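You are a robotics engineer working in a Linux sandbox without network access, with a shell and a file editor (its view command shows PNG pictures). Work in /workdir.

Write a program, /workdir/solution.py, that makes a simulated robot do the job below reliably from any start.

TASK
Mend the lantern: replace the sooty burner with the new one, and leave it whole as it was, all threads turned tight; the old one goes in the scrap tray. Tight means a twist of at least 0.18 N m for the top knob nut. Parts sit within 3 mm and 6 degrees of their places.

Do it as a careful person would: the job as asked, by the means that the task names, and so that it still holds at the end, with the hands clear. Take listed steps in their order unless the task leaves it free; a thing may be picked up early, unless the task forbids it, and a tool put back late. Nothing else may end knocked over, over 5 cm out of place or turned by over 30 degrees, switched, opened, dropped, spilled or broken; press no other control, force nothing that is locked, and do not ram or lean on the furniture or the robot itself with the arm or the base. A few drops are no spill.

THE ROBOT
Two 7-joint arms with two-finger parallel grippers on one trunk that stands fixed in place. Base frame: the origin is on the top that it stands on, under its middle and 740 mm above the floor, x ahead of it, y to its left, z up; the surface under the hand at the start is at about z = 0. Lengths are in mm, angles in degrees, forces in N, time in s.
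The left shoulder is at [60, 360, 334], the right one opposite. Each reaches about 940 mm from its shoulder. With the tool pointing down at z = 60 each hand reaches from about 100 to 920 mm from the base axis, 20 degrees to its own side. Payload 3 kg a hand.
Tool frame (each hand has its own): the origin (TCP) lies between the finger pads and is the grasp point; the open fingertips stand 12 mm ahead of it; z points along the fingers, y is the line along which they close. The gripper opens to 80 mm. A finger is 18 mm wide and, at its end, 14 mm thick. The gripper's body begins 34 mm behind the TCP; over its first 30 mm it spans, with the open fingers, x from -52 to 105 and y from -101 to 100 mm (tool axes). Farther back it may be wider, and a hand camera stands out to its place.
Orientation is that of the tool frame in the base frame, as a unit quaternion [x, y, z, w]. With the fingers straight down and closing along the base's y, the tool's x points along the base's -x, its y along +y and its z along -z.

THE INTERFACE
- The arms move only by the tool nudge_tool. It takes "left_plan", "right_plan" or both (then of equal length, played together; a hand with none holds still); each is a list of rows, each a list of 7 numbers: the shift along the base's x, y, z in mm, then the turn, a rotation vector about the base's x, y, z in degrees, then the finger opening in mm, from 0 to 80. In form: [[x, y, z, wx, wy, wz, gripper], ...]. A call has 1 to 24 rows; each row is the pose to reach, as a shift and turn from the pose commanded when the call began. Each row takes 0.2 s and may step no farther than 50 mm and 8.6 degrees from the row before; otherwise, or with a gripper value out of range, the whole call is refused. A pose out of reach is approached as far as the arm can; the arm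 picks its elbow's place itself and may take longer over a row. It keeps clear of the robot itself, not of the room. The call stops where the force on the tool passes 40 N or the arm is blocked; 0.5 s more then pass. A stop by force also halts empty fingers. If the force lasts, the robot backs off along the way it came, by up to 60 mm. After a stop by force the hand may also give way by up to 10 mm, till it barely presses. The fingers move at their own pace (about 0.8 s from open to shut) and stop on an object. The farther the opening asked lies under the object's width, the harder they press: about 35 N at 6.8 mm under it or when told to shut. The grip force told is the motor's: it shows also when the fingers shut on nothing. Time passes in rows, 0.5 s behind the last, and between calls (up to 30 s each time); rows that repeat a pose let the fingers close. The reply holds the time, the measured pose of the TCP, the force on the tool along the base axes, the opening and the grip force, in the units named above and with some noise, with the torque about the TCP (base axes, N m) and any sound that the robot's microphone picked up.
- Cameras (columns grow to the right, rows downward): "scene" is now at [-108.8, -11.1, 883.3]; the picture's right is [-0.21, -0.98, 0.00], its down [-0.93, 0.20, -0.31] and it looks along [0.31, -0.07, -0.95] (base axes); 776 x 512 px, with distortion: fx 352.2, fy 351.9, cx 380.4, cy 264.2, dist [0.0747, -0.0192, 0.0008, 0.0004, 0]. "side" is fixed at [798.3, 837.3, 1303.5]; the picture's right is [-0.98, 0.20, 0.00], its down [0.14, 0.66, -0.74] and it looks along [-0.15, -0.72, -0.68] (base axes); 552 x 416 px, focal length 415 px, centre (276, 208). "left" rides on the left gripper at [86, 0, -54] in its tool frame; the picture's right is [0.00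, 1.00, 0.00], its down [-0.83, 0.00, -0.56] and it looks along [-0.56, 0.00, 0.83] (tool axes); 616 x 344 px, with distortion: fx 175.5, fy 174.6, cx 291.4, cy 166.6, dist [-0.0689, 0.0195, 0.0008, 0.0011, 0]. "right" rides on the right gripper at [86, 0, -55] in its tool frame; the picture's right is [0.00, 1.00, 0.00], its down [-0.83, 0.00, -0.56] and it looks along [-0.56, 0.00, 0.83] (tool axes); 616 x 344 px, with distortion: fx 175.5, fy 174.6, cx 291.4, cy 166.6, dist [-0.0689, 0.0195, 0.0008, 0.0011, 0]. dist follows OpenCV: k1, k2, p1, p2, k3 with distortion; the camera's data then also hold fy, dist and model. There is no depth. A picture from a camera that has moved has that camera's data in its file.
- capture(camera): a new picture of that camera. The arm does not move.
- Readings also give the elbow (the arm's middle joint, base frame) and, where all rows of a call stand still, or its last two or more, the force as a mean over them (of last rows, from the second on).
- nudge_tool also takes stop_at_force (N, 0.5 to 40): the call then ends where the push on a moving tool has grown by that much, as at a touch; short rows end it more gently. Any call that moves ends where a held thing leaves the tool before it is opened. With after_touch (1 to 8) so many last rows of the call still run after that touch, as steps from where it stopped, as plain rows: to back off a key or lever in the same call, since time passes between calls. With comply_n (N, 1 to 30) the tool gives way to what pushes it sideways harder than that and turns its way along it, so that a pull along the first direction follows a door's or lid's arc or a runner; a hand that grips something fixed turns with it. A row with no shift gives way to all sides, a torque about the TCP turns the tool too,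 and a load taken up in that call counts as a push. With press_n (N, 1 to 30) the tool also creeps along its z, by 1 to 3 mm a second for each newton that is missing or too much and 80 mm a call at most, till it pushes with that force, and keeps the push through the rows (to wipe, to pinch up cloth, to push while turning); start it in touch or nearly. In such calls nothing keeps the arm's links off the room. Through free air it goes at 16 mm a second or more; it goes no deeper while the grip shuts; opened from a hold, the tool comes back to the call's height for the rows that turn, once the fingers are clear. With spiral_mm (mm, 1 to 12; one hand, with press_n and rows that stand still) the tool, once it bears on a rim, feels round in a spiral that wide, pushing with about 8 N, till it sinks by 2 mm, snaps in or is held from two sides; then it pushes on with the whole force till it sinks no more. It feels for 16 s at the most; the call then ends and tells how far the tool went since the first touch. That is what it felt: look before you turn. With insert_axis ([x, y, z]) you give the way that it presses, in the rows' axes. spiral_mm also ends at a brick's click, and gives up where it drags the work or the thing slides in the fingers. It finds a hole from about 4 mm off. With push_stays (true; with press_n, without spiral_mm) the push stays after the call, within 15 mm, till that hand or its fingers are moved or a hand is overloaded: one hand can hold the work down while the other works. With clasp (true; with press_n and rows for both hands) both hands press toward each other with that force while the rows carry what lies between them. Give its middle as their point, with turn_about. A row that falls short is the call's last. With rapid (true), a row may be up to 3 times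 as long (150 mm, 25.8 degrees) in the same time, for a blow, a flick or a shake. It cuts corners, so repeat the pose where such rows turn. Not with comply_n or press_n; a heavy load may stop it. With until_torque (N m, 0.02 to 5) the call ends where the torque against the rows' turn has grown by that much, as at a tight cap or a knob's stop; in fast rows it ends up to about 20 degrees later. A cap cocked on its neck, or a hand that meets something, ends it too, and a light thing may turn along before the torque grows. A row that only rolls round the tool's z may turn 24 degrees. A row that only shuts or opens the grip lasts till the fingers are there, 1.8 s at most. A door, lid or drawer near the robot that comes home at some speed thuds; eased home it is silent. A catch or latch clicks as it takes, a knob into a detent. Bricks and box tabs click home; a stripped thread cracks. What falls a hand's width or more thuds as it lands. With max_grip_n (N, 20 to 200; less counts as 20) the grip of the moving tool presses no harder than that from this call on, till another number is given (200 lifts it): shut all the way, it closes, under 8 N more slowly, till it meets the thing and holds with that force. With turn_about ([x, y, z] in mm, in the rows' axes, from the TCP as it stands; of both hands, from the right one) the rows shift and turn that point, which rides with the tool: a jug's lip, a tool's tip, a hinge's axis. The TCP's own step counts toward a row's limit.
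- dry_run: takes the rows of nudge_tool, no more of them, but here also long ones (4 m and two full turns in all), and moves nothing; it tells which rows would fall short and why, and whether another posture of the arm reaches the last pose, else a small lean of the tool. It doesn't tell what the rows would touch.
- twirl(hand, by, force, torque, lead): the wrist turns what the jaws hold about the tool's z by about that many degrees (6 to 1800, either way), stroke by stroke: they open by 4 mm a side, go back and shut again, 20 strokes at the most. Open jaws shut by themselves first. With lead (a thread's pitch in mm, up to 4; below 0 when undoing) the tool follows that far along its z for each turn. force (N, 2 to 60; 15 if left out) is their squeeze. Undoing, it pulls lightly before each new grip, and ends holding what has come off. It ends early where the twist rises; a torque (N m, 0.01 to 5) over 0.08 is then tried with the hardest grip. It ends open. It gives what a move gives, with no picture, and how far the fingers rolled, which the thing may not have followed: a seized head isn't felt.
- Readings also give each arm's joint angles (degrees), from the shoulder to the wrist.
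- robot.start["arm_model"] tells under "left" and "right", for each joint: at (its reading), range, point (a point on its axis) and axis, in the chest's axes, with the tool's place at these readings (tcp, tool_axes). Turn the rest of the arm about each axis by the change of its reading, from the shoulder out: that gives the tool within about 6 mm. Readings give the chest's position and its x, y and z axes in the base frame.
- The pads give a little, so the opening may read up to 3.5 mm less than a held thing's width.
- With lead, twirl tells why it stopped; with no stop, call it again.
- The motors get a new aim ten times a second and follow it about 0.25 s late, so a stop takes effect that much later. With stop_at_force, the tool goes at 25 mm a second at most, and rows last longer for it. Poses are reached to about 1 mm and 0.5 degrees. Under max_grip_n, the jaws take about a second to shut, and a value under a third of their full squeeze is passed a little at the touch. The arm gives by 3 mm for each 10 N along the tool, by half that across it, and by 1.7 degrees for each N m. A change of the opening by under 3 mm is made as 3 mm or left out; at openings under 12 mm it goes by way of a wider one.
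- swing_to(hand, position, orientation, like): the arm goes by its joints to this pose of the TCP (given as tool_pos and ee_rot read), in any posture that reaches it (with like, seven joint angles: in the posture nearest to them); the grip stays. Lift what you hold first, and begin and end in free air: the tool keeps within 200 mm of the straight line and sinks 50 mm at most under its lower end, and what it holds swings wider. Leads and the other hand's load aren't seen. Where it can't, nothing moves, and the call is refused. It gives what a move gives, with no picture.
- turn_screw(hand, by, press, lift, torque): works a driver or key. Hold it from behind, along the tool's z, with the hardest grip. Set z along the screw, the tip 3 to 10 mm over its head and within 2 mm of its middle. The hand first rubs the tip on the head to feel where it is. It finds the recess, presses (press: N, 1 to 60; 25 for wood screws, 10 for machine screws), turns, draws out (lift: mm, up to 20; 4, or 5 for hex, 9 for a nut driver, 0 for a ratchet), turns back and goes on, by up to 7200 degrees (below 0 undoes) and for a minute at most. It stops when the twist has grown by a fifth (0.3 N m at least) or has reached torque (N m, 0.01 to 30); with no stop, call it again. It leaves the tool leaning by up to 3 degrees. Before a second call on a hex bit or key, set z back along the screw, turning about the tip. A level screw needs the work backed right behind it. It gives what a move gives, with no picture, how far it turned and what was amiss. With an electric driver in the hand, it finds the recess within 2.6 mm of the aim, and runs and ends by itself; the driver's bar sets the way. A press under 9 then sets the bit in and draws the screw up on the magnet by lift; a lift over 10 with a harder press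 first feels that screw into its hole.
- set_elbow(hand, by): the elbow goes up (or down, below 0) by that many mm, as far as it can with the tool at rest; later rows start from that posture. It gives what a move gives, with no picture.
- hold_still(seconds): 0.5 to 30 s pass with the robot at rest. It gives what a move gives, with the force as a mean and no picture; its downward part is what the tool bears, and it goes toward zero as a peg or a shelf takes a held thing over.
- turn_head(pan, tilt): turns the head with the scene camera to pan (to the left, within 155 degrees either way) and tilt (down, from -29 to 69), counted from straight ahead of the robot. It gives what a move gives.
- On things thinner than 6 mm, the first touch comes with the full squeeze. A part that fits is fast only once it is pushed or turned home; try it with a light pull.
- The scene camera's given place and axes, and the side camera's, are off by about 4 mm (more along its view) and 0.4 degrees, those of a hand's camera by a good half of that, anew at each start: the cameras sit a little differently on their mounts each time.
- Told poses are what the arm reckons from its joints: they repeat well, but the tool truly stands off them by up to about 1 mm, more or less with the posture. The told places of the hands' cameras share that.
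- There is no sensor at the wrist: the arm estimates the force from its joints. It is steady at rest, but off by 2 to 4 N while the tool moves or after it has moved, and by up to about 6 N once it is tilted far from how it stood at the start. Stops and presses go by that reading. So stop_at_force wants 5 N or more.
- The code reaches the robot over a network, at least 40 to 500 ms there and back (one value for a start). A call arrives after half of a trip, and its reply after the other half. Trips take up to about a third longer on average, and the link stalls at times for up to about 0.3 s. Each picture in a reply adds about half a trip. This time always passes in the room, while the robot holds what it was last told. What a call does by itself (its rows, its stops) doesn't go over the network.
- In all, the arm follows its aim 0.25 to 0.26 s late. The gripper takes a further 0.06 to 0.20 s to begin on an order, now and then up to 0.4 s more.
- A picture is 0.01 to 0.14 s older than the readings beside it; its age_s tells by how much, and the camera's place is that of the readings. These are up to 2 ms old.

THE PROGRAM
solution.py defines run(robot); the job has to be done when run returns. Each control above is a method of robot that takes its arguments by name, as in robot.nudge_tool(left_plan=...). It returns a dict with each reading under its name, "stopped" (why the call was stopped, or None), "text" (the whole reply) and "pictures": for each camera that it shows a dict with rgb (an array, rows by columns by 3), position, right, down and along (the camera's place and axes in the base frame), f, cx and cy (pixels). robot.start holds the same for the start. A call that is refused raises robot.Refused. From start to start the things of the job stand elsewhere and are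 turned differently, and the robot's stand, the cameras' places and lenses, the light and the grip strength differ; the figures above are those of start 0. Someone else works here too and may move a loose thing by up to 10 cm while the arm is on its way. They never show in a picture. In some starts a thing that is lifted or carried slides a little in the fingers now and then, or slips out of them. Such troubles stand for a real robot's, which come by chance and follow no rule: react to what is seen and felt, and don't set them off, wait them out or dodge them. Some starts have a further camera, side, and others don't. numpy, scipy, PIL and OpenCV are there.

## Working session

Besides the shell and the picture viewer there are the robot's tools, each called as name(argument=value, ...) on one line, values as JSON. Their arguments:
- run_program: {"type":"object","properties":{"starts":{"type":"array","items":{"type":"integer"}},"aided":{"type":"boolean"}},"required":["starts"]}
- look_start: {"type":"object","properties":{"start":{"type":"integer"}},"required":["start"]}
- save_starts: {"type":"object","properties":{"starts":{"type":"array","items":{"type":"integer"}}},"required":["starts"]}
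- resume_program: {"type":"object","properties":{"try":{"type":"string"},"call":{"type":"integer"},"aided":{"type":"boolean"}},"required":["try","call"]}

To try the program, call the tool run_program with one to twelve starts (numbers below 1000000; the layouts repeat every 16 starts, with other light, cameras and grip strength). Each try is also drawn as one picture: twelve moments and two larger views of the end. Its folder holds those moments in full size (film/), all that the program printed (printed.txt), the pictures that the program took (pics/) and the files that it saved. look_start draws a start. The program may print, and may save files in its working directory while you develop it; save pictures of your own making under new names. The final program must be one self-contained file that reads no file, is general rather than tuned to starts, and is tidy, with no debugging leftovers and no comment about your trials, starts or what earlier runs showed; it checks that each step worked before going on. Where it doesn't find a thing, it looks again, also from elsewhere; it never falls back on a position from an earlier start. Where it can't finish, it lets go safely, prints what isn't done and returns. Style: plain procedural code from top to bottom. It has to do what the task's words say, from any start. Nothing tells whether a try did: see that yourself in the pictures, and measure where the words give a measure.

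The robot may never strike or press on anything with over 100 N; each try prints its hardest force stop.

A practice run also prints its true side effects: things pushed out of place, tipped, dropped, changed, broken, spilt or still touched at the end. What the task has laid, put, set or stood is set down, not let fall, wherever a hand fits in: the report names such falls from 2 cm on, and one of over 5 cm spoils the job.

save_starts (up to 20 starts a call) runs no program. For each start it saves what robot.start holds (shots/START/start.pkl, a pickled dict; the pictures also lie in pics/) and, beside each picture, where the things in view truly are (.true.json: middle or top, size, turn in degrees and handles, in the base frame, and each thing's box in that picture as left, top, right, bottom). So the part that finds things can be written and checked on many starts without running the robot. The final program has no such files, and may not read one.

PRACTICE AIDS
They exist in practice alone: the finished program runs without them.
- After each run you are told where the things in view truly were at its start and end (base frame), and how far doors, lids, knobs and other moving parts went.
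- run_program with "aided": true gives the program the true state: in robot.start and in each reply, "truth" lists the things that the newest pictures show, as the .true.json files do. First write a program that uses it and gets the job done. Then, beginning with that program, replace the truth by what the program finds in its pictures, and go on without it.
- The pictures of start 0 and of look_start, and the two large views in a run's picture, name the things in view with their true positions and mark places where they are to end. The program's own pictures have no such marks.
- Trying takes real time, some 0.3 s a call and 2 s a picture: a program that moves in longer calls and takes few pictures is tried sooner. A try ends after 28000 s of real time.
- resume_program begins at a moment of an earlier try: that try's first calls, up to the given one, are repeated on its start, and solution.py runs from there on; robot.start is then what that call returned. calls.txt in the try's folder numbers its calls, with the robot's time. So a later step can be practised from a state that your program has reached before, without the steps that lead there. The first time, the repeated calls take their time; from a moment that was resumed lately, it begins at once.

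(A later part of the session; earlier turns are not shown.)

```bash
cd /workdir && cat src/p9_job.py
```

```text
# ---------------------------------------------------------------- handling the parts


def free_spots(world, name):
    """Places on the table with room for the part, and what it costs to go there."""
    part, (x, y) = PARTS[name], world['table'].T
    blocks = np.vstack([value for key, value in world['blocks'].items() if key != name] + [FEET])
    room = block_distances(np.column_stack([x, y, 0 * x]), blocks).min(1) - part['radius']
    away = np.hypot(x - world['where']['lantern'][0], y - world['where']['lantern'][1])
    free = (room > 22) & (away > 95 + part['radius'])
    spots = np.column_stack([x, y, np.tile([0, 0, 0, part['radius'], part['height']], (len(x), 1))])
    for other, balls in world['kept free'].items():
        if name not in WHOLE or WHOLE.index(other) < WHOLE.index(name):
            free &= (block_distances(balls[:, :3], spots) - balls[:, 3:]).min(0) > 0
    return x[free], y[free], (away / 120 + np.maximum(45 - room, 0) / 12)[free]


def spot_visits(x, y, costs, steps, headings):
    """Chains and their costs for all pairs of a place and a heading."""
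    count = len(headings)
    return visits(np.repeat(x, count), np.repeat(y, count), steps, np.tile(headings, len(x))), np.repeat(costs, count)


def clear_height(part):
    """How high the TCP has to be for the held part to pass over the rod."""
    return max(TRAVEL_HEIGHT, ROD_TOP + 17 + part['grip'])


def lantern_steps(name):
    """The steps of a visit to the lantern: where the rod shows beside the held part, over it, and down."""
    part = PARTS[name]
    return [(part['aside'], clear_height(part), part['tilt']), (part['back'], clear_height(part), part['tilt']),
            (part['back'], part['seat'] + part['grip'], part['tilt'])]


def table_steps(name, foot=0):
    part = PARTS[name]
    return [(part['back'], foot + part['grip'] + 55, part['tilt']), (part['back'], foot + part['grip'], part['tilt'])]


def lantern_errand(world, name, first=0):
    return visits(*world['where']['lantern'][:2], lantern_steps(name)[first:]), 0


def table_errand(world, name):
    x, y, foot = world['where'][name]
    return visits(x, y, table_steps(name, foot)), 0


def parking_errand(world, name):
    return spot_visits(*free_spots(world, name), table_steps(name), HEADINGS[::3])


def tray_errand(world):
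    """The hand stands steeper over the tray, to clear its rim."""
    x, y, _ = world['where']['tray']
    chains = np.vstack([visits(x + dx, y + dy, [(0, 130, tilt), (0, TRAY_FLOOR + 33, tilt)], HEADINGS[::2])
                        for tilt in (38, 20) for dx, dy in ((0, 0), (8, 8), (8, -8))])
    return chains, (38 - chains[:, 0, 4]) / 4 + np.hypot(chains[:, 0, 0] - x, chains[:, 0, 1] - y) / 6


def without(world, names):
    """The world as it will be with these things out of the way."""
    return dict(world, blocks={key: value for key, value in world['blocks'].items() if key not in names})


def side_spots(world, name):
    """Places from which a hand can take the part to the lantern: x, y, costs and the balls of that arm there."""
    part, bare = PARTS[name], without(world, [name] + (world['stack'] if 'sooty burner' in world['stack'] else []))
    hand = best_hand(bare, open_gap(part), lantern_errand(world, name), parking_errand(world, name))[0]
    chains, costs = promising(bare, hand, *parking_errand(world, name), open_gap(part))
    if len(chains):
        q, rooms, numbers = high_postures(dict(bare, joints=REST), hand, chains, costs, open_gap(part), None, 400)
    if len(chains) == 0 or len(q) == 0:
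        return [], [], [], []
    ends = chains[numbers, -1]
    descents = np.stack([at_height(ends, SWING_HEIGHT), ends], 1)
    low = follow(dict(bare, joints=REST), hand, q, descents, open_gap(part))[0]
    centres, radii, link = arm_balls(hand, low, open_gap(part))
    radii = np.broadcast_to(radii + np.where(link == 8, 5, 14) + AMPLE, centres.shape[:2])
    x, y, heading = ends[:, 0], ends[:, 1], np.radians(ends[:, 3])
    return (x + part['back'] * np.cos(heading), y + part['back'] * np.sin(heading),
            costs[numbers] + np.maximum(2 * AMPLE - rooms, 0), np.dstack([centres, radii]))


def reserve(world):
    """Keep places free for the parts that need most room, with room for the arm that handles them."""
    plans = []
    for attempt in range(5):
        plan, worst = dict(world, hand='left', **{'kept free': dict(world['kept free'])}), 0
        for name in ('mantle', 'globe', 'shade'):
            x, y, costs, balls = side_spots(plan, name)
            if len(x):
                best = np.argmin(costs + world['dice'].uniform(0, 3 * attempt, len(x)))
                plan['kept free'][name] = np.vstack([balls[best], [x[best], y[best], 20, PARTS[name]['radius'] + 25]])
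            worst = max(worst, costs[best] if len(x) else 99)
        plans.append((worst, plan['kept free']))
        if worst < 2 * AMPLE:
            break
    world['kept free'] = min(plans, key=lambda plan: plan[0])[1]


def over(world, place, back, z):
    """The pose at a height that brings the TCP to a place, or that far short of it."""
    heading = np.radians(here(world)[3])
    return here(world, x=place[0] - back * np.cos(heading), y=place[1] - back * np.sin(heading), z=z)


def feel_down(world, z, wanted, mm=5, force=6):
    """Sink toward z and give the height reached; a stop above the wanted height has to come twice."""
    x, y = here(world)[:2]
    reached = np.inf
    for _ in range(4):
        glide(world, [here(world, x=x, y=y, z=z)], mm, stop_at_force=force)
        last, reached = reached, tool(world, world['hand'])[0][2]
        if reached <= wanted or reached > last - 0.8:
            break
    return reached


def grasp(world, name, z):
    """Sink to the height z around the part and shut the fingers; gives whether they hold it."""
    part = PARTS[name]
    glide(world, [here(world, z=min(here(world)[2], z + 28))], 30)
    if feel_down(world, z, z + 1.5) < z + 3:
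        for _ in range(2):
            excess = set_gap(world, part['width'] - 8, max_grip_n=part['squeeze']) - part['width']
            if -4.5 < excess < 2.5:
                return True
            set_gap(world, open_gap(part))
            if excess < 0:
                break
            glide(world, [here(world, z=here(world)[2] + 2)])
    glide(world, [here(world, z=max(z + 55, TRAVEL_HEIGHT if name in world['stack'] else 0))], 25)
    return False


def lift(world, name):
    """Raise the grasped part off the rod or the table."""
    on_rod = name in world['stack']
    world['held'] = name
    forget(world, name)
    z = clear_height(PARTS[name]) if on_rod else here(world)[2] + 40
    if not glide(world, [here(world, z=z)], 14):
        raise Trouble('the %s does not come free' % name)


def let_go(world, z):
    """Open the fingers around the part and rise to the height z."""
    name, world['held'] = world['held'], None
    set_gap(world, open_gap(PARTS[name]))
    glide(world, [here(world, z=z)], 25)


def turning_costs(world, name, wanted):
    """What each heading costs: the wanted one least, those that have failed most."""
    costs = sum(12. * (np.abs(wrapped(HEADINGS - heading)) < 25) for heading in world['failed'].get(name, []))
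    return costs + (0 * HEADINGS if wanted is None else np.minimum(np.abs(wrapped(HEADINGS - wanted)) / 3, 9))


def fail(world, name):
    world['failed'].setdefault(name, []).append(here(world)[3])
    raise Missed(name)


def take(world, name):
    """Pick a part from the lantern or from the table."""
    part = PARTS[name]
    world['gap'][world['hand']], world['steps'] = open_gap(part), table_steps(name)
    chains = (lantern_errand(world, name, 1) if name in world['stack'] else table_errand(world, name))[0]
    chain = visit(world, chains, turning_costs(world, name, world['left at'].get(name)))
    if not still_there(world, name):
        raise Missed(name)
    x, y, foot = world['where'][name]
    glide(world, [over(world, (x, y), part['back'], chain[0, 2])])
    if not grasp(world, name, foot + part['grip']):
        fail(world, name)
    world['taken at'][name] = world['taken at'].get(name, 0) + here(world)[3] - world['left at'].pop(name, 0)
    lift(world, name)


def set_down(world, z):
    """Lower the held part till it stands, which it should with the TCP at z, and let go of it.

    If it meets something far higher up, another place is tried first.
    """
    glide(world, [here(world, z=z + 16)], 25)
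    if feel_down(world, z - 7, z + 2, 1.5) > z + 14 and 'table' not in world['failed']:
        world['table'] = world['table'][np.linalg.norm(world['table'] - here(world)[:2], axis=1) > 50]
        glide(world, [here(world, z=max(here(world)[2], z + 55))], 25)
        fail(world, 'table')
    let_go(world, z + 55)


def park(world, name, spots=None):
    """Stand the held part on the best of the spots (x, y, costs), or on any free place of the table."""
    visit(world, *spot_visits(*(spots or free_spots(world, name)), world['steps'], HEADINGS[::3]))
    back, z, _ = world['steps'][-1]
    set_down(world, z)
    record(world, name, *over(world, here(world), -back, 0)[:2], 0)
    world['left at'][name] = here(world)[3]
    world['kept free'].pop(name, None)
    if name not in world['loose']:
        still_there(world, name)


def line_up(world, name, chains, costs=0):
    """Bring the held part over the rod; gives the height of the TCP over the part's foot."""
    chain = visit(world, chains, costs)
    if not still_there(world, 'lantern'):
        raise Missed('lantern')
    offset = world['offset']
    if offset is None:
        world['stuck'] = True
        raise Missed(name)
    glide(world, [over(world, world['where']['lantern'] - offset, 0, chain[0, 2])], 30)
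    glide(world, [here(world, z=ROD_TOP + 5 - offset[2])], 20)
    return -offset[2]


def feel_for_hole(world, mm):
    """Let the hand feel round in a spiral till the held part slips down the rod; gives the height reached."""
    nudge(world, rows_to(world, np.array([here(world)] * 2)), press_n=5, spiral_mm=mm, insert_axis=[0, 0, -1])
    aim_here(world, world['hand'])
    check_held(world)
    return here(world)[2]


def thread(world, name):
    """Put the held part over the rod and down to its seat.  It may catch at the tip and at the foot of the thread."""
    part = PARTS[name]
    costs = turning_costs(world, 'rod', world['taken at'][name] if name in COVERS else None)
    hang = line_up(world, name, lantern_errand(world, name)[0], costs)
    seat, reached = part['seat'] + hang, here(world)[2]
    for _ in range(6):
        for z, mm in ((ROD_TOP - 14 + hang, 2), (seat + 6, 5), (seat - 4, 1.5)):
            if reached > z + 1.5:
                reached = feel_down(world, z, np.inf, mm)
            if reached > z + 1.5:
                break
        if reached > seat + 2.5:
            reached = feel_for_hole(world, 3 if reached - hang + part['height'] > ROD_TOP - 1 else 1.5)
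        if reached <= seat + 2.5:
            let_go(world, clear_height(part))
            return put_on(world, name)
    glide(world, [here(world, z=clear_height(part))], 14)
    world['stuck'] = 'rod' in world['failed']
    fail(world, 'rod')


def scrap(world, name):
    """Lay the held burner in the tray."""
    aside = visit(world, *tray_errand(world))[0, :3] - world['where']['tray']
    if not still_there(world, 'tray'):
        raise Missed('tray')
    glide(world, [over(world, world['where']['tray'] + aside, 0, 130)])
    set_down(world, TRAY_FLOOR + 33)
    if not sight(world, look(world, world['hand']), name, here(world), NEAR):
        find_loose(world, name, on_rod=False)


def pick_anyhow(world, name, goals):
    """Pick a part from the table with the hand and tilt that suit both it and the goals (x, y, costs)."""
    part, (x, y, foot), options = PARTS[name], world['where'][name], []
    gap, grip, widths = open_gap(part), part['grip'], (part['width'] - 5, part['width'] + 3)
    if 'burner' in name:  # it may stand aslant, so it is taken lower down
        gap, grip, widths = 58, 18, (16, 40)
    costs, low = turning_costs(world, name, None), without(world, ['stand'])
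    for back, tilt in ((2, 44), (4, 53), (2, 25), (0, 8)):
        source = visits(x, y, [(back, foot + grip + 60, tilt), (back, foot + grip, tilt)])
        steps = [(back, grip + 60, tilt), (back, grip, tilt)]
        for hand in (world['hand'], OTHER[world['hand']]):
            room = min(room_for(low, hand, source, costs, gap), 2 * AMPLE)
            onward = room > SCANT and room_for(world, hand, *spot_visits(*goals, steps, HEADINGS[::3]), gap) > 0
            options.append((room + 10 * onward - len(options) / 4 - world['doubt'][hand] / 2, hand, source, steps))
        if max(option[0] for option in options) > 10 + AMPLE:
            break
    _, hand, source, world['steps'] = max(options, key=lambda option: option[0])
    use(world, hand)
    world['gap'][hand] = gap
    stand = world['blocks'].pop('stand', np.zeros((0, 7)))
    try:
        visit(world, source, costs)
    finally:
        world['blocks']['stand'] = stand
    if not still_there(world, name):
        raise Missed(name)
    x, y, foot = world['where'][name]
    glide(world, [over(world, (x, y), world['steps'][0][0], foot + grip + dz) for dz in (60, 24)], 30)
    if feel_down(world, foot + grip, foot + grip + 4) < foot + grip + 8:
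        if widths[0] < set_gap(world, part['width'] - 8, max_grip_n=part['squeeze']) < widths[1]:
            return lift(world, name)
    set_gap(world, gap)
    glide(world, [here(world, z=foot + grip + 60)], 25)
    fail(world, name)


def pick_fallen(world, name):
    """Pick up a part that lies on its side or stands on its head, so that the hand can tilt it toward upright."""
    part, (turn, lean), options = PARTS[name], world['stance'][name], []
    if part['radius'] > 1.2 * part['height']:
        raise Trouble('the %s lies upside down' % name)
    gap, grip = min(80, 2 * part['radius'] + 28), part['height'] * (0.4 if 'burner' in name else 0.62)
    shift = (grip - part['height'] / 2) * pose_axes([0, 0, 0, turn, lean])[:, 2]
    low, high = max(17, part['radius'] * (lean < 135)), max(22, np.hypot(part['radius'], grip) - 2)
    for way, tilt, then in ((0, -22, 58), (0, -8, 58), (0, 8, 58), (180, 55, -24), (180, 42, -24), (180, 28, -24)):
        z, then = max(low, 20 * (tilt > 45)), np.clip(then, tilt - lean, tilt + lean)
        source = visits(*(world['where'][name] + shift)[:2], [(0, z + 70, tilt), (0, z, tilt)])
        off = np.abs(wrapped(HEADINGS - turn - way)) * (lean < 135)
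        errand = source[off < 13], (off / 3 + turning_costs(world, name, None))[off < 13]
        for hand in SIDE:
            room = min(room_for(world, hand, *errand, gap), AMPLE) - world['doubt'][hand] / 2
            options.append((room + abs(then - tilt) / 6 - errand[1].min(), hand, errand, then))
    _, hand, errand, then = max(options, key=lambda option: option[0])
    use(world, hand)
    world['gap'][hand], world['steps'] = gap, [(0, high + 55, then), (0, high, then)]
    z = visit(world, *errand)[-1, 2]
    world['loose'].add(name)
    glide(world, [over(world, world['where'][name] + shift, 0, z + dz) for dz in (70, part['radius'] + 18)], 30)
    if feel_down(world, z, z + 4) < z + 7:
        if -8 < set_gap(world, part['width'] - 8, max_grip_n=part['squeeze']) - 2 * part['radius'] < 3:
            return lift(world, name)
    set_gap(world, gap)
    glide(world, [here(world, z=z + 70)], 25)
    fail(world, name)


def relay(world, name):
    """Move a part on the table to a place from which a hand can take it to the lantern."""
    for _ in range(3):
        x, y, costs, balls = side_spots(world, name)
        if len(x) == 0:
            raise Blocked('there is no room on the table for the %s' % name)
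        pick_anyhow(world, name, (x, y, costs))
        goals = spot_visits(x, y, costs, world['steps'], HEADINGS[::3])
        if room_for(world, world['hand'], *goals, open_gap(PARTS[name])) > 0:
            park(world, name, (x, y, costs))
            place = world['where'][name]
            world['kept free'][name] = balls[(np.hypot(x - place[0], y - place[1]) + costs / 10).argmin()]
            del world['left at'][name]
            return
        free_x, free_y, _ = free_spots(world, name)
        park(world, name, (free_x, free_y, np.hypot(free_x - x[0], free_y - y[0]) / 30))
    raise Blocked('the %s could not be brought within reach' % name)


def fetch(world, name):
    """Take a part from the table with a hand that can bring it to the lantern."""
    for attempt in range(2):
        hand, room = best_hand(world, open_gap(PARTS[name]), table_errand(world, name), lantern_errand(world, name))
        if name == 'nut':
            turner = nut_stroke(world, ('left', 'right'))[0]
            if room_for(world, turner, *table_errand(world, name), open_gap(PARTS[name])) > 0:
                hand = turner
        if room > SCANT or attempt:
            break
        relay(world, name)
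    use(world, hand)
    take(world, name)
    world['kept free'].pop(name, None)


# ---------------------------------------------------------------- the nut


def nut_visits(world, half, way):
    """Chains that come down on the nut and turn by twice half, to the left (way 1) or to the right (-1)."""
    chains = visits(*world['where']['lantern'][:2], [(0, TRAVEL_HEIGHT, 0), (0, NUT_GRIP + 0.1, 0), (0, NUT_GRIP, 0)])
    chains[..., 3] += way * half * np.array([-1, -1, 1])
    return chains


def nut_stroke(world, hands):
    """The hand for the nut and half the longest stroke that it has room for."""
    options = []
    for half in (87, 65, 45, 30, 18):
        for hand in hands:
            room = room_for(world, hand, nut_visits(world, half, 1), 0, 40) - world['doubt'][hand]
            if room >= AMPLE + 2:
                return hand, half
            options.append((room, hand, half))
    return max(options)[1:]


def stroke(world, angle, degrees=22, **options):
    """Grip the nut and turn it by the angle, in rows of that many degrees; gives how far it turned."""
    hand, part, before = world['hand'], PARTS['nut'], here(world)
    gap = world['gap'][hand] = part['width'] - 8
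    poses = between(before, before + [0, 0, PITCH * angle / 360, angle, 0], 45, degrees)[:23]
    rows = np.vstack([[0, 0, 0, 0, 0, 0, gap], rows_to(world, poses)])
    reply = nudge(world, rows, max_grip_n=part['squeeze'], **options)
    after = poses[-1]
    if reply['stopped'] or 'out of reach' in reply['text']:
        aim_here(world, hand)
        after[3] = before[3] + angle / 2 + wrapped(here(world)[3] - before[3] - angle / 2)
    if 'press_n' in options:
        after[2] = tool(world, hand)[0][2] - GIVE * reply[hand + '_wrist_force'][2]
    aim_at(world, after)
    if abs(reply[hand + '_finger_gap'] - part['width']) > 4:
        world['held'] = None
        raise Dropped('nut')
    return abs(after[3] - before[3])


def release(world):
    """Ease the press on the nut and open the fingers; gives the twist that they bore."""
    hand = world['hand']
    torque, eased = world['reply'][hand + '_torque'][2], here(world, z=tool(world, hand)[0][2])
    rows = rows_to(world, np.array([eased, eased]))
    world['held'], world['gap'][hand], rows[1, 6] = None, 40, 40
    nudge(world, rows)
    aim_at(world, eased)
    return torque - world['reply'][hand + '_torque'][2]


def go_back(world, start, z, half, way):
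    """Come to the start of the next stroke, which is planned anew if the elbow has drifted."""
    hand, start = world['hand'], at_height(start, z)
    centred = start + [0, 0, 0, way * half + wrapped(here(world)[3] - start[3] - way * half), 0]
    nudge(world, rows_to(world, np.vstack([centred, between(centred, start, 45, 22)])))
    aim_at(world, at_height(start, tool(world, hand)[0][2]))
    if abs(here(world)[2] - z) > 1.5:
        glide(world, [start])
    swept = np.array([[start, start + [0, 0, 0, 2 * half * way, 0]]])
    if follow(world, hand, world['joints'][hand][None], swept, 40)[1][0] < min(0, world['stroke room'] - 3):
        glide(world, [here(world, z=TRAVEL_HEIGHT)], 25)
        visit(world, nut_visits(world, half, way))
        glide(world, [here(world, x=start[0], y=start[1]), here(world, x=start[0], y=start[1], z=z + 18)], 30)
        feel_down(world, z, z + 1.5)
        return stroke_start(world, half, way)
    return start


def stroke_start(world, half, way):
    """Take the pose as the start of the strokes, and note how much room they have."""
    start = here(world, tilt=0)
    glide(world, [start])
    swept = np.array([[start, start + [0, 0, 0, 2 * half * way, 0]]])
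    world['stroke room'] = follow(world, world['hand'], world['joints'][world['hand']][None], swept, 40)[1][0]
    return start


def comes_free(world):
    """Pull lightly on the held nut; if the lantern hangs on it, go down again."""
    hand, z = world['hand'], here(world)[2]
    before = world['robot'].hold_still(seconds=0.5)[hand + '_wrist_force'][2]
    free = glide(world, [here(world, z=z + 7)], 2.5, stop_at_force=7)
    if free and world['robot'].hold_still(seconds=0.5)[hand + '_wrist_force'][2] > before - 4:
        return True
    glide(world, [here(world, z=z)], 3)
    return False


def unscrew(world, half):
    """Undo the nut and lift it off.  The first turn is made under pressure, so that the lantern stays."""
    world['gap'][world['hand']], world['steps'] = 50, table_steps('nut')
    visit(world, nut_visits(world, half, 1))
    if not still_there(world, 'nut'):
        raise Missed('lantern')
    glide(world, [over(world, world['where']['nut'], 0, TRAVEL_HEIGHT)])
    if not grasp(world, 'nut', NUT_GRIP):
        raise Missed('nut')
    start, due = stroke_start(world, half, 1), THREAD_TURN + 140
    turned = stroke(world, min(2 * half, 50), 8, press_n=11)
    for _ in range(150):
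        if turned >= due - 1:
            if comes_free(world):
                return lift(world, 'nut')
            due += 2 * half
        if due > 2 * THREAD_TURN:
            break
        release(world)
        start = go_back(world, start, NUT_GRIP + min(THREAD_LENGTH, PITCH * turned / 360), half, 1)
        turned += stroke(world, max(10, (due - turned - 0.5) % (2 * half) + 0.5))
    raise Trouble('the nut does not come off')


def seat_nut(world, half):
    """Find the rod's tip with the held nut: where it fits, it sinks 2 mm lower than beside it."""
    hang = line_up(world, 'nut', nut_visits(world, half, -1))
    aim, axes = here(world), tool_axes(here(world))
    glide(world, [aim + [*(4 * axes[:, 1]), 0, 0]])
    rim = feel_down(world, ROD_TOP + hang - 7, ROD_TOP + hang + 1.5, 1.5)
    for k in range(50 if rim > ROD_TOP + hang - 5 else 0):
        hop = aim + [*(np.sqrt(k) * axes[:, :2] @ [0.65 * np.cos(2.4 * k), 0.42 * np.sin(2.4 * k)]), 0, 0]
        poses = [here(world, z=rim + 2.5)] + [at_height(hop, rim + dz) for dz in (2.5, 2.5, 0.5, -1, -2.5)]
        nudge(world, rows_to(world, np.array(poses)))
        aim_at(world, poses[-1])
        check_held(world)
        if tool(world, world['hand'])[0][2] < rim - 1.2:
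            return
    glide(world, [here(world, z=TRAVEL_HEIGHT)], 14)
    world['stuck'] = 'rod' in world['failed']
    fail(world, 'rod')


def screw_on(world, half):
    """Set the nut on the rod and run it down, pressing to keep the lantern still.  The last strokes are short."""
    seat_nut(world, half)
    start, turned, twists = stroke_start(world, half, -1), 0, [0, 0, 0]
    put_on(world, 'nut')
    while np.mean(twists[-3:]) < TIGHT + 0.06 and len(twists) < 150 and turned < THREAD_TURN + 1100:
        angle = min(2 * half, THREAD_TURN - 70 - turned)
        turned += stroke(world, -20, 4, press_n=11) if angle < 20 else stroke(world, -angle, press_n=8)
        twists.append(release(world) * (angle < 20))
        start = go_back(world, start, NUT_GRIP + max(0, THREAD_LENGTH - PITCH * turned / 360), half, -1)
    world['twist'] = np.mean(twists[-3:])
    glide(world, [here(world, z=TRAVEL_HEIGHT)], 25)


# ---------------------------------------------------------------- the job


def begin(robot):
    """What the program knows, about the arms, about the things, and about how the job is going."""
    world = {'robot': robot, 'dice': np.random.default_rng(0), 'hand': 'left', 'held': None, 'joints': {}, 'pose': {},
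             'aim': {}, 'gap': dict.fromkeys(SIDE, 80), 'mount': {}, 'mount errors': {'left': [], 'right': []},
             'scene shift': np.zeros(3), 'where': {}, 'stance': {}, 'blocks': {}, 'refuted': {}, 'kept free': {},
             'stack': ['sooty burner'] + WHOLE[1:], 'raised': 0, 'left at': {}, 'taken at': {}, 'prepared': False,
             'refused': {'left': [], 'right': []}, 'loose': set(), 'tight': False,
             'twist': 0, 'stuck': False, 'failed': {}, 'doubt': dict.fromkeys(SIDE, 0)}
    note(world, robot.start)
    for hand in SIDE:
        aim_here(world, hand)
    return world


def prepare(world):
    """Bring the new burner within reach and keep room for the parts that need most."""
    relay(world, 'burner')
    reserve(world)
    world['prepared'] = True


def pick_next(world):
    """Take the part whose turn it is."""
    stack = world['stack']
    for name in [name for name in PARTS if name not in stack and not (name == 'sooty burner' and scrapped(world))]:
        if name in world['loose']:
            return inspect(world, name)
        if fallen(world, name):
            return pick_fallen(world, name)
    if not world['prepared']:
        return prepare(world)
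    if 'sooty burner' not in stack and not world['raised'] and stack != WHOLE:
        if scrapped(world):
            return fetch(world, WHOLE[len(stack)])
        return pick_anyhow(world, 'sooty burner', [[value] for value in (*world['where']['tray'][:2], 0)])
    name = stack[-1]
    if world['raised'] and name in world['failed']:
        return find_loose(world, name, on_rod=False)
    if name == 'nut' and not world['raised']:
        hand, half = nut_stroke(world, ('left', 'right'))
        use(world, hand)
        return unscrew(world, half)
    onward = tray_errand(world) if name == 'sooty burner' else parking_errand(world, name)
    use(world, best_hand(world, open_gap(PARTS[name]), lantern_errand(world, name), onward)[0])
    take(world, name)


def place_held(world):
    """Put the held part where it belongs at this stage."""
    name = world['held']
    if name == 'sooty burner':
        scrap(world, name)
    elif not scrapped(world) or name != WHOLE[len(world['stack'])] or world['steps'] != table_steps(name):
        park(world, name)
    elif name == 'nut':
        screw_on(world, nut_stroke(world, [world['hand']])[1])
    else:
        thread(world, name)


def next_step(world):
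    """Pick or place a part.  A part that cannot be brought to its place is put down, to be gripped anew."""
    name = world['held']
    try:
        if name is None:
            pick_next(world)
        elif world['stuck']:
            world['stuck'] = False
            park(world, name)
        else:
            place_held(world)
            world['doubt'], world['failed'] = dict.fromkeys(SIDE, 0), {}
    except Blocked:
        world['doubt'][world['hand']] += 12
        world['stuck'] = world['held'] is not None
        if world['doubt'][world['hand']] > 30:
            world['kept free'] = {}
        raise
    except Dropped as dropped:
        name, world['stuck'] = str(dropped), False
        set_gap(world, open_gap(PARTS[name]))
        glide(world, [here(world, z=max(here(world)[2], clear_height(PARTS[name])))], 25)
        find_loose(world, name)
        raise


def finish(world):
    """Take the hand away and see that the lantern stands whole."""
    whole = sight(world, look(world, world['hand']), 'lantern', world['where']['lantern'], NEAR)
    rise(world)
    if not whole:
        raise Trouble('the lantern does not look whole')


def mend(world):
    """Go step by step till the lantern is whole and its nut tight."""
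    survey(world)
    setbacks = 0
    while setbacks < 30 and world['reply']['time_s'] < 4000:
        if world['stack'] == WHOLE and world['twist'] >= TIGHT:
            return finish(world)
        try:
            next_step(world)
        except (Missed, world['robot'].Refused):
            setbacks += 1
    raise Trouble('there were too many setbacks')


def let_go_safely(world):
    """Stand what the hand holds on the table, or else on what is under it, and bring the hand up."""
    name = world['held']
    if name and np.linalg.norm(here(world)[:2] - world['where']['lantern'][:2]) > 12:
        with suppress(Trouble, Missed):
            park(world, name)
    if world['held']:
        feel_down(world, 25, np.inf)
        world['held'] = None
    set_gap(world, min(80, world['reply'][world['hand'] + '_finger_gap'] + 24))
    glide(world, [here(world, z=max(here(world)[2], TRAVEL_HEIGHT + 35))], 25)


def run(robot):
    """Do the job, and say what is left undone."""
    world = begin(robot)
    try:
        mend(world)
    except (Trouble, Missed, robot.Refused) as trouble:
        print('Stopped:', trouble)
        with suppress(robot.Refused):
            let_go_safely(world)
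    left = [] if scrapped(world) else ['the old burner is not in the scrap tray']
    left += ['the %s is not on the lantern' % name for name in WHOLE if name not in world['stack']]
    left += [] if world['twist'] >= TIGHT or 'sooty burner' in world['stack'] else ['the nut is not tight']
    print('Not done: ' + '; '.join(left) if left else 'The lantern is mended.')
```

```bash
cd /workdir && cat src/p0_head.py src/p4_know.py src/p3_move.py
```

```text
"""Mend the lantern: take it apart, change the burner, put it together and tighten the nut.

Lengths are in mm, angles in degrees.  A pose is (x, y, z, heading, tilt): the fingers point
toward the heading, raised from straight down by the tilt, with the hand camera on top.
"""
from contextlib import suppress
from functools import partial

import cv2
import numpy as np
from scipy.sparse.csgraph import dijkstra
from scipy.spatial.transform import Rotation


class Trouble(Exception):
    """The job cannot go on."""


class Missed(Exception):
    """A step did not work, or a thing was not where it had been: the step has to be planned anew."""


class Dropped(Missed):
    """A part has left the fingers."""


class Blocked(Missed):
    """The working arm has no clear way."""


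# The parts on the lantern's rod, from the top down.  seat: height of the foot on the lantern;
# grip: height of the TCP over the foot; back: how far the TCP stays short of the axis, so that the
# rod clears the hand camera; aside: how far short of the rod the camera sees it past the held part;
# width: what the fingers close on; squeeze: their force in N.
PART_KEYS = ('seat', 'height', 'radius', 'grip', 'back', 'aside', 'tilt', 'width', 'squeeze')
PARTS = {name: dict(zip(PART_KEYS, values)) for name, values in {
    'nut': (190, 21, 15, 18, 0, 0, 0, 28.2, 60),
    'shade': (160, 30, 62, 32.5, 0, 96, 30, 39.1, 30),
    'chimney': (149, 23, 25, 20, 0, 50, 30, 49, 25),
    'shield': (145, 17, 33, 20.5, 0, 57, 30, 22, 30),
    'globe': (75, 70, 29, 63, 0, 82, 50, 57.4, 20),
    'mantle': (99, 36, 14, 27, 0, 55, 50, 26, 20),
    'sooty burner': (75, 24, 17, 28.5, 3, 46, 61, 20.1, 30),
    'burner': (75, 24, 17, 28.5, 3, 82, 61, 20.1, 30)}.items()}
COVERS = ['shade', 'chimney', 'shield', 'globe', 'mantle']
WHOLE = ['burner'] + COVERS[::-1] + ['nut']
ROD_TOP, LEDGE = 198, 188  # the rod's tip, and the foot of its thread
PITCH, THREAD_LENGTH, THREAD_TURN = 1, 6, 2160
TRAY_FLOOR, STAND_TOP = 4, 9
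NUT_GRIP = PARTS['nut']['seat'] + PARTS['nut']['grip']
TIGHT = 0.18
GIVE = 0.3  # how far the arm gives along the tool, in mm for each newton

# ---------------------------------------------------------------- where things are

# The feet of the mast and of the arms, as blocks.
FEET = np.array([[0, 0, 0, 35, 0, 55, 100], [20, 360, 0, 55, 35, 62, 140], [20, -360, 0, 55, 35, 62, 140]])


def pieces_of(world, name):
    """A thing as a list of names and heights.  The lantern's top part may have caught above its seat."""
    stack = world['stack'] if name == 'lantern' else []
    return [(name, 0)] + [(part, PARTS[part]['seat'] + world['raised'] * (part == stack[-1])) for part in stack]


def record(world, name, x, y, foot, turn=0, lean=0):
    """Note where a thing is, and the room that it takes.  A leaning part counts as upright about its middle."""
    world['where'][name], world['stance'][name] = np.array([x, y, foot], float), (turn, lean)
    if name == 'lantern':
        blocks = [[x, y, 0, 0, 0, 56, 62], [x, y, 0, 0, 0, 36, 81], [x, y, 0, 0, 0, 8, ROD_TOP]]
        for part, seat in pieces_of(world, name)[1:]:
            record(world, part, x, y, seat)
    elif name == 'leaflet':
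        k, across = np.arange(8), np.radians(turn + 90)
        near, far = 19 * k - 88, np.maximum(56, 97 - 19 * k)
        blocks = np.column_stack(np.broadcast_arrays(
            x + (near + far) / 2 * np.cos(across), y + (near + far) / 2 * np.sin(across), turn,
            210, (far - near) / 2, 6, 33.5 * (k + 1)))
    elif name == 'tray':
        blocks = [[x, y, turn, 68, 53, 2, 30]]
    elif name == 'stand':
        blocks = [[x, y, turn, 50, 50, 0, 13], [x, y, 0, 0, 0, 3, 21]]
    else:
        radius, half, slant = PARTS[name]['radius'], PARTS[name]['height'] / 2, abs(np.sin(np.radians(lean)))
        blocks = [[x, y, 0, 0, 0, np.hypot(radius, half * slant), foot + half + max(half, radius * slant)]]
    world['blocks'][name] = np.array(blocks, float)


def forget(world, name):
    """Note that a part has left its place."""
    world['blocks'].pop(name, None)
    world['stance'][name] = 0, 0
    if name in world['stack']:
        world['stack'].remove(name)
        world['raised'] = 0


def put_on(world, name, raised=0):
    world['stack'].append(name)
    world['raised'] = raised
    record(world, 'lantern', *world['where']['lantern'])


def fallen(world, name):
    return world['stance'].get(name, (0, 0))[1] > 45


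def scrapped(world):
    """Whether the old burner is known to lie in the tray."""
    if 'sooty burner' in world['stack'] or 'sooty burner' not in world['blocks']:
        return False
    return block_distances(world['where']['sooty burner'] - [0, 0, 99], world['blocks']['tray'])[0] < 0


def note_room(world):
    """Keep the arms off what stands on the far side of the table, and off the wall at its left end."""
    wall = max(442, world['where'].get('tray', [0, 0])[1] + 215)
    world['blocks']['room'] = np.array([[750, -750, 0, 300, 500, 0, 115], [1000, 0, 0, 300, 900, 0, 200],
                                        [672, wall + 500, 0, 500, 500, 0, 2000.]])


# ---------------------------------------------------------------- moving


def note(world, reply):
    world['reply'] = reply
    for hand in SIDE:
        world['joints'][hand] = np.array(reply[hand + '_joint angles'], float)
    return reply


def tool(world, hand):
    """The measured place and axes of a tool."""
    reply = world['reply']
    return np.array(reply[hand + '_tool_pos'], float), Rotation.from_quat(reply[hand + '_ee_rot']).as_matrix()


def aim_here(world, hand):
    """Take the measured pose as the commanded one, as the robot does after a stop."""
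    place, axes = world['aim'][hand] = tool(world, hand)
    heading, tilt = np.degrees(np.arctan2([axes[0, 1], axes[2, 0]], [-axes[1, 1], -axes[2, 2]]))
    world['pose'][hand] = np.array([*place, heading, tilt])


def aim_at(world, pose):
    """Note the pose that the working hand has been told."""
    world['pose'][world['hand']], world['aim'][world['hand']] = pose, (pose[:3], tool_axes(pose))


def nudge(world, rows, **options):
    plan = {world['hand'] + '_plan': np.array(rows, float).tolist()}
    return note(world, world['robot'].nudge_tool(**plan, **options))


def rows_to(world, poses):
    """The rows that take the working hand through the poses."""
    place, axes = world['aim'][world['hand']]
    turns = Rotation.from_matrix(tool_axes(poses) @ axes.T).as_rotvec(degrees=True)
    for i in range(1, len(turns)):
        if np.linalg.norm(turns[i] - turns[i - 1]) > 180:
            turns[i] *= 1 - 360 / np.linalg.norm(turns[i])
    return np.column_stack([poses[:, :3] - place, turns, np.full(len(poses), world['gap'][world['hand']])])


def check_held(world):
    """Raise Dropped if the part that the hand should hold has left it."""
    name, reply = world['held'], world['reply']
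    if name and (reply[world['hand'] + '_finger_gap'] < PARTS[name]['width'] - 5 or 'left the tool' in reply['text']):
        world['held'] = None
        raise Dropped(name)


def is_level(world):
    """Whether the working hand is in a pose from which it can glide; a swing may leave it rolled or far up."""
    return np.abs(tool_axes(here(world)) - world['aim'][world['hand']][1]).max() < 0.06 and here(world)[2] < 700


def glide(world, path, mm=45, **options):
    """Move the working hand through the poses; gives False if it was stopped or held back.

    Among the things on the table, and wherever there is little room, the hand goes down slowly and stops at a touch.
    """
    if not is_level(world):
        return False
    hand = world['hand']
    path = np.vstack([world['pose'][hand], path])
    path[1:, 3] += path[0, 3] + wrapped(path[1, 3] - path[0, 3]) - path[1, 3]
    legs = [between(a, b, mm) for a, b in zip(path, path[1:]) if not np.allclose(a, b, atol=0.05)]
    poses = np.vstack([np.vstack([leg, leg[-1:]]) for leg in legs])[:-1] if legs else path[-1:]
    low = min(path[:, 2].max() - 5, TRAVEL_HEIGHT - 5 if world['tight'] else LOW_HEIGHT)
    slow = np.logical_or.accumulate((poses[:, 2] < low) & (np.diff(poses[:, 2], prepend=path[0, 2]) < 0))
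    while len(poses):
        later = (np.abs(poses[:24, 3:] - world['pose'][hand][3:]).sum(1) > 95) | (slow[:24] != slow[0])
        count = later.argmax() if later.any() else len(later)
        touch = {'stop_at_force': 12} if slow[0] else {}
        reply = nudge(world, rows_to(world, poses[:count]), **{**touch, **options})
        last, poses, slow = poses[count - 1], poses[count:], slow[count:]
        aim_at(world, last)
        stopped = reply['stopped'] or 'out of reach' in reply['text']
        if stopped or np.linalg.norm(tool(world, hand)[0] - last[:3]) > 6:
            aim_here(world, hand)
            check_held(world)
            return False
    check_held(world)
    return True


def here(world, **changes):
    """The commanded pose of the working hand with some of x, y, z, heading and tilt changed."""
    pose = world['pose'][world['hand']].copy()
    for i, key in enumerate(('x', 'y', 'z', 'heading', 'tilt')):
        pose[i] = changes.get(key, pose[i])
    return pose


def set_gap(world, gap, **options):
    """Open or shut the fingers and give the opening that they reach."""
    world['gap'][world['hand']] = gap
    nudge(world, [[0, 0, 0, 0, 0, 0, gap]], **options)
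    return world['reply'][world['hand'] + '_finger_gap']


def swing(world, hand, way):
    """Swing through the postures in stretches that are nearly straight; gives False if the robot refuses."""
    for goal in way:
        start = world['joints'][hand]
        for count in (1, 2, 3, 4):
            tcp = link_frames(hand, np.linspace(start, goal, 2 * count + 1))[1][:, 8]
            sag = np.minimum(tcp[:-1:2, 2], tcp[2::2, 2]) - tcp[1::2, 2]
            if np.linalg.norm(tcp[1::2] - (tcp[:-1:2] + tcp[2::2]) / 2, axis=1).max() < 130 and sag.max() < 25:
                break
        for q in np.linspace(start, goal, count + 1)[1:]:
            axes, origins = link_frames(hand, q[None])
            try:
                reply = note(world, world['robot'].swing_to(
                    hand=hand, position=origins[0, 8].tolist(), like=q.tolist(),
                    orientation=Rotation.from_matrix(axes[0, 8]).as_quat().tolist()))
            except world['robot'].Refused:
                world['refused'][hand] += [q, (q + world['joints'][hand]) / 2]
                return False
            aim_here(world, hand)
            check_held(world)
            if reply['stopped'] or np.abs(world['joints'][hand] - q).max() > 25:
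                return False
    return True


def open_gap(part):
    return min(80, part['width'] + 24)


def load_of(world):
    """The finger opening to allow for, and the radius and hang of the held part."""
    part = PARTS.get(world['held'])
    if part:
        return open_gap(part), (part['radius'], part['grip'])
    return world['gap'][world['hand']], None


def rise(world):
    """Bring the working hand up to where it may swing."""
    x, y, z, heading, tilt = here(world)
    if z < SWING_HEIGHT - 20:
        dx, dy, turn = (axis.ravel() for axis in np.meshgrid([0, 70, -70], [0, 70, -70], [0, 20, -20]))
        chains = visits(x + dx, y + dy, [(0, SWING_HEIGHT, tilt)], heading + turn)
        ways = straight_ways(world, world['hand'], chains, np.hypot(dx, dy) / 40, *load_of(world))
        glide(world, ways[0][2] if ways and ways[0][1] > 0 else [here(world, z=max(z, TRAVEL_HEIGHT))])


def rest(world, hand):
    """Put an arm in its resting posture, well above the work."""
    world['hand'] = hand
    for _ in range(4):
        q = world['joints'][hand]
        if np.abs(q - REST[hand]).max() < 12:
            return
        rise(world)
        swing(world, hand, joint_way(world, hand, REST[hand][None], 0, *load_of(world)))
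    raise Trouble('the %s arm found no way to its resting place' % hand)


def use(world, hand):
    if hand != world['hand']:
        rest(world, world['hand'])
        world['hand'] = hand


def reachable(world, path):
    """Ask the robot whether the arm would get through the path."""
    path = np.vstack([here(world), path])
    poses = np.vstack([between(a, b, 1000, 80) for a, b in zip(path, path[1:])])
    reply = world['robot'].dry_run(**{world['hand'] + '_plan': rows_to(world, poses[:24]).tolist()})
    return 'fall short' not in reply['text']


def alike(chains, pose):
    """Which of the chains begin near the pose."""
    change = chains[:, 0] - pose
    return (np.abs(change[:, :3]).max(1) < 18) & (np.abs(wrapped(change[:, 3:])).max(1) < 18)


def visit(world, chains, costs=0):
    """Take the working hand to the first pose of the best of the chains; gives that chain."""
    hand, (gap, load), needed = world['hand'], load_of(world), AMPLE
    chains, costs = promising(world, hand, chains, costs, gap)
    for attempt in range(6 if len(chains) else 0):
        ways = straight_ways(world, hand, chains, costs, gap, load) if is_level(world) else []
        score, room = ways[0][:2] if ways else (-99, -99)
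        if room < needed or score < AMPLE - 5 - costs.min():
            rooms, numbers = high_postures(world, hand, chains, costs, gap, load)[1:]
            better = len(rooms) and attempt < 2 and min(rooms[0], 2 * AMPLE) - costs[numbers[0]] > score + 5
        else:
            better = False
        way = None if better else next((way for way in ways[:4] if reachable(world, way[2])), None)
        if way:
            world['tight'], path = way[1] < 0, way[2]
            if glide(world, path[:3]):
                path[:, 3] += here(world)[3] - path[2, 3]
                return path[2:]
            glide(world, [here(world, z=max(here(world)[2], TRAVEL_HEIGHT))], 20)
            costs = costs + 20 * alike(chains, path[2])
            continue
        if ways and not better and attempt:
            world['refused'][hand].append(world['joints'][hand])
            costs = costs + 10 * alike(chains, ways[0][2][2])
        rise(world)
        high, rooms, numbers = high_postures(world, hand, chains, costs, gap, load)
        if len(high):
            swing(world, hand, joint_way(world, hand, high, costs[numbers] - rooms, gap, load))
        needed = 0
    raise Blocked('the %s arm found no clear way' % hand)


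def room_for(world, hand, chains, costs, gap):
    """How much room a hand has for the best few of the chains, with the other arm at rest."""
    chains, costs = promising(world, hand, chains, costs, gap)
    rooms = high_postures(dict(world, joints=REST), hand, chains, costs, gap, None)[1] if len(chains) else []
    return np.sort(np.append(rooms, [SCANT - 20] * 3))[-3:].mean()


def best_hand(world, gap, *errands):
    """The hand with the most room for all the errands (chains and costs), and that room.

    The hand at work is kept if it has enough.
    """
    rooms = {}
    for hand in (world['hand'], OTHER[world['hand']]):
        room = min(room_for(world, hand, *errand, gap) for errand in errands)
        rooms[hand] = room - 3 * (hand != world['hand']) - world['doubt'][hand]
        if rooms[hand] >= AMPLE:
            break
    hand = max(rooms, key=rooms.get)
    return hand, rooms[hand]
```

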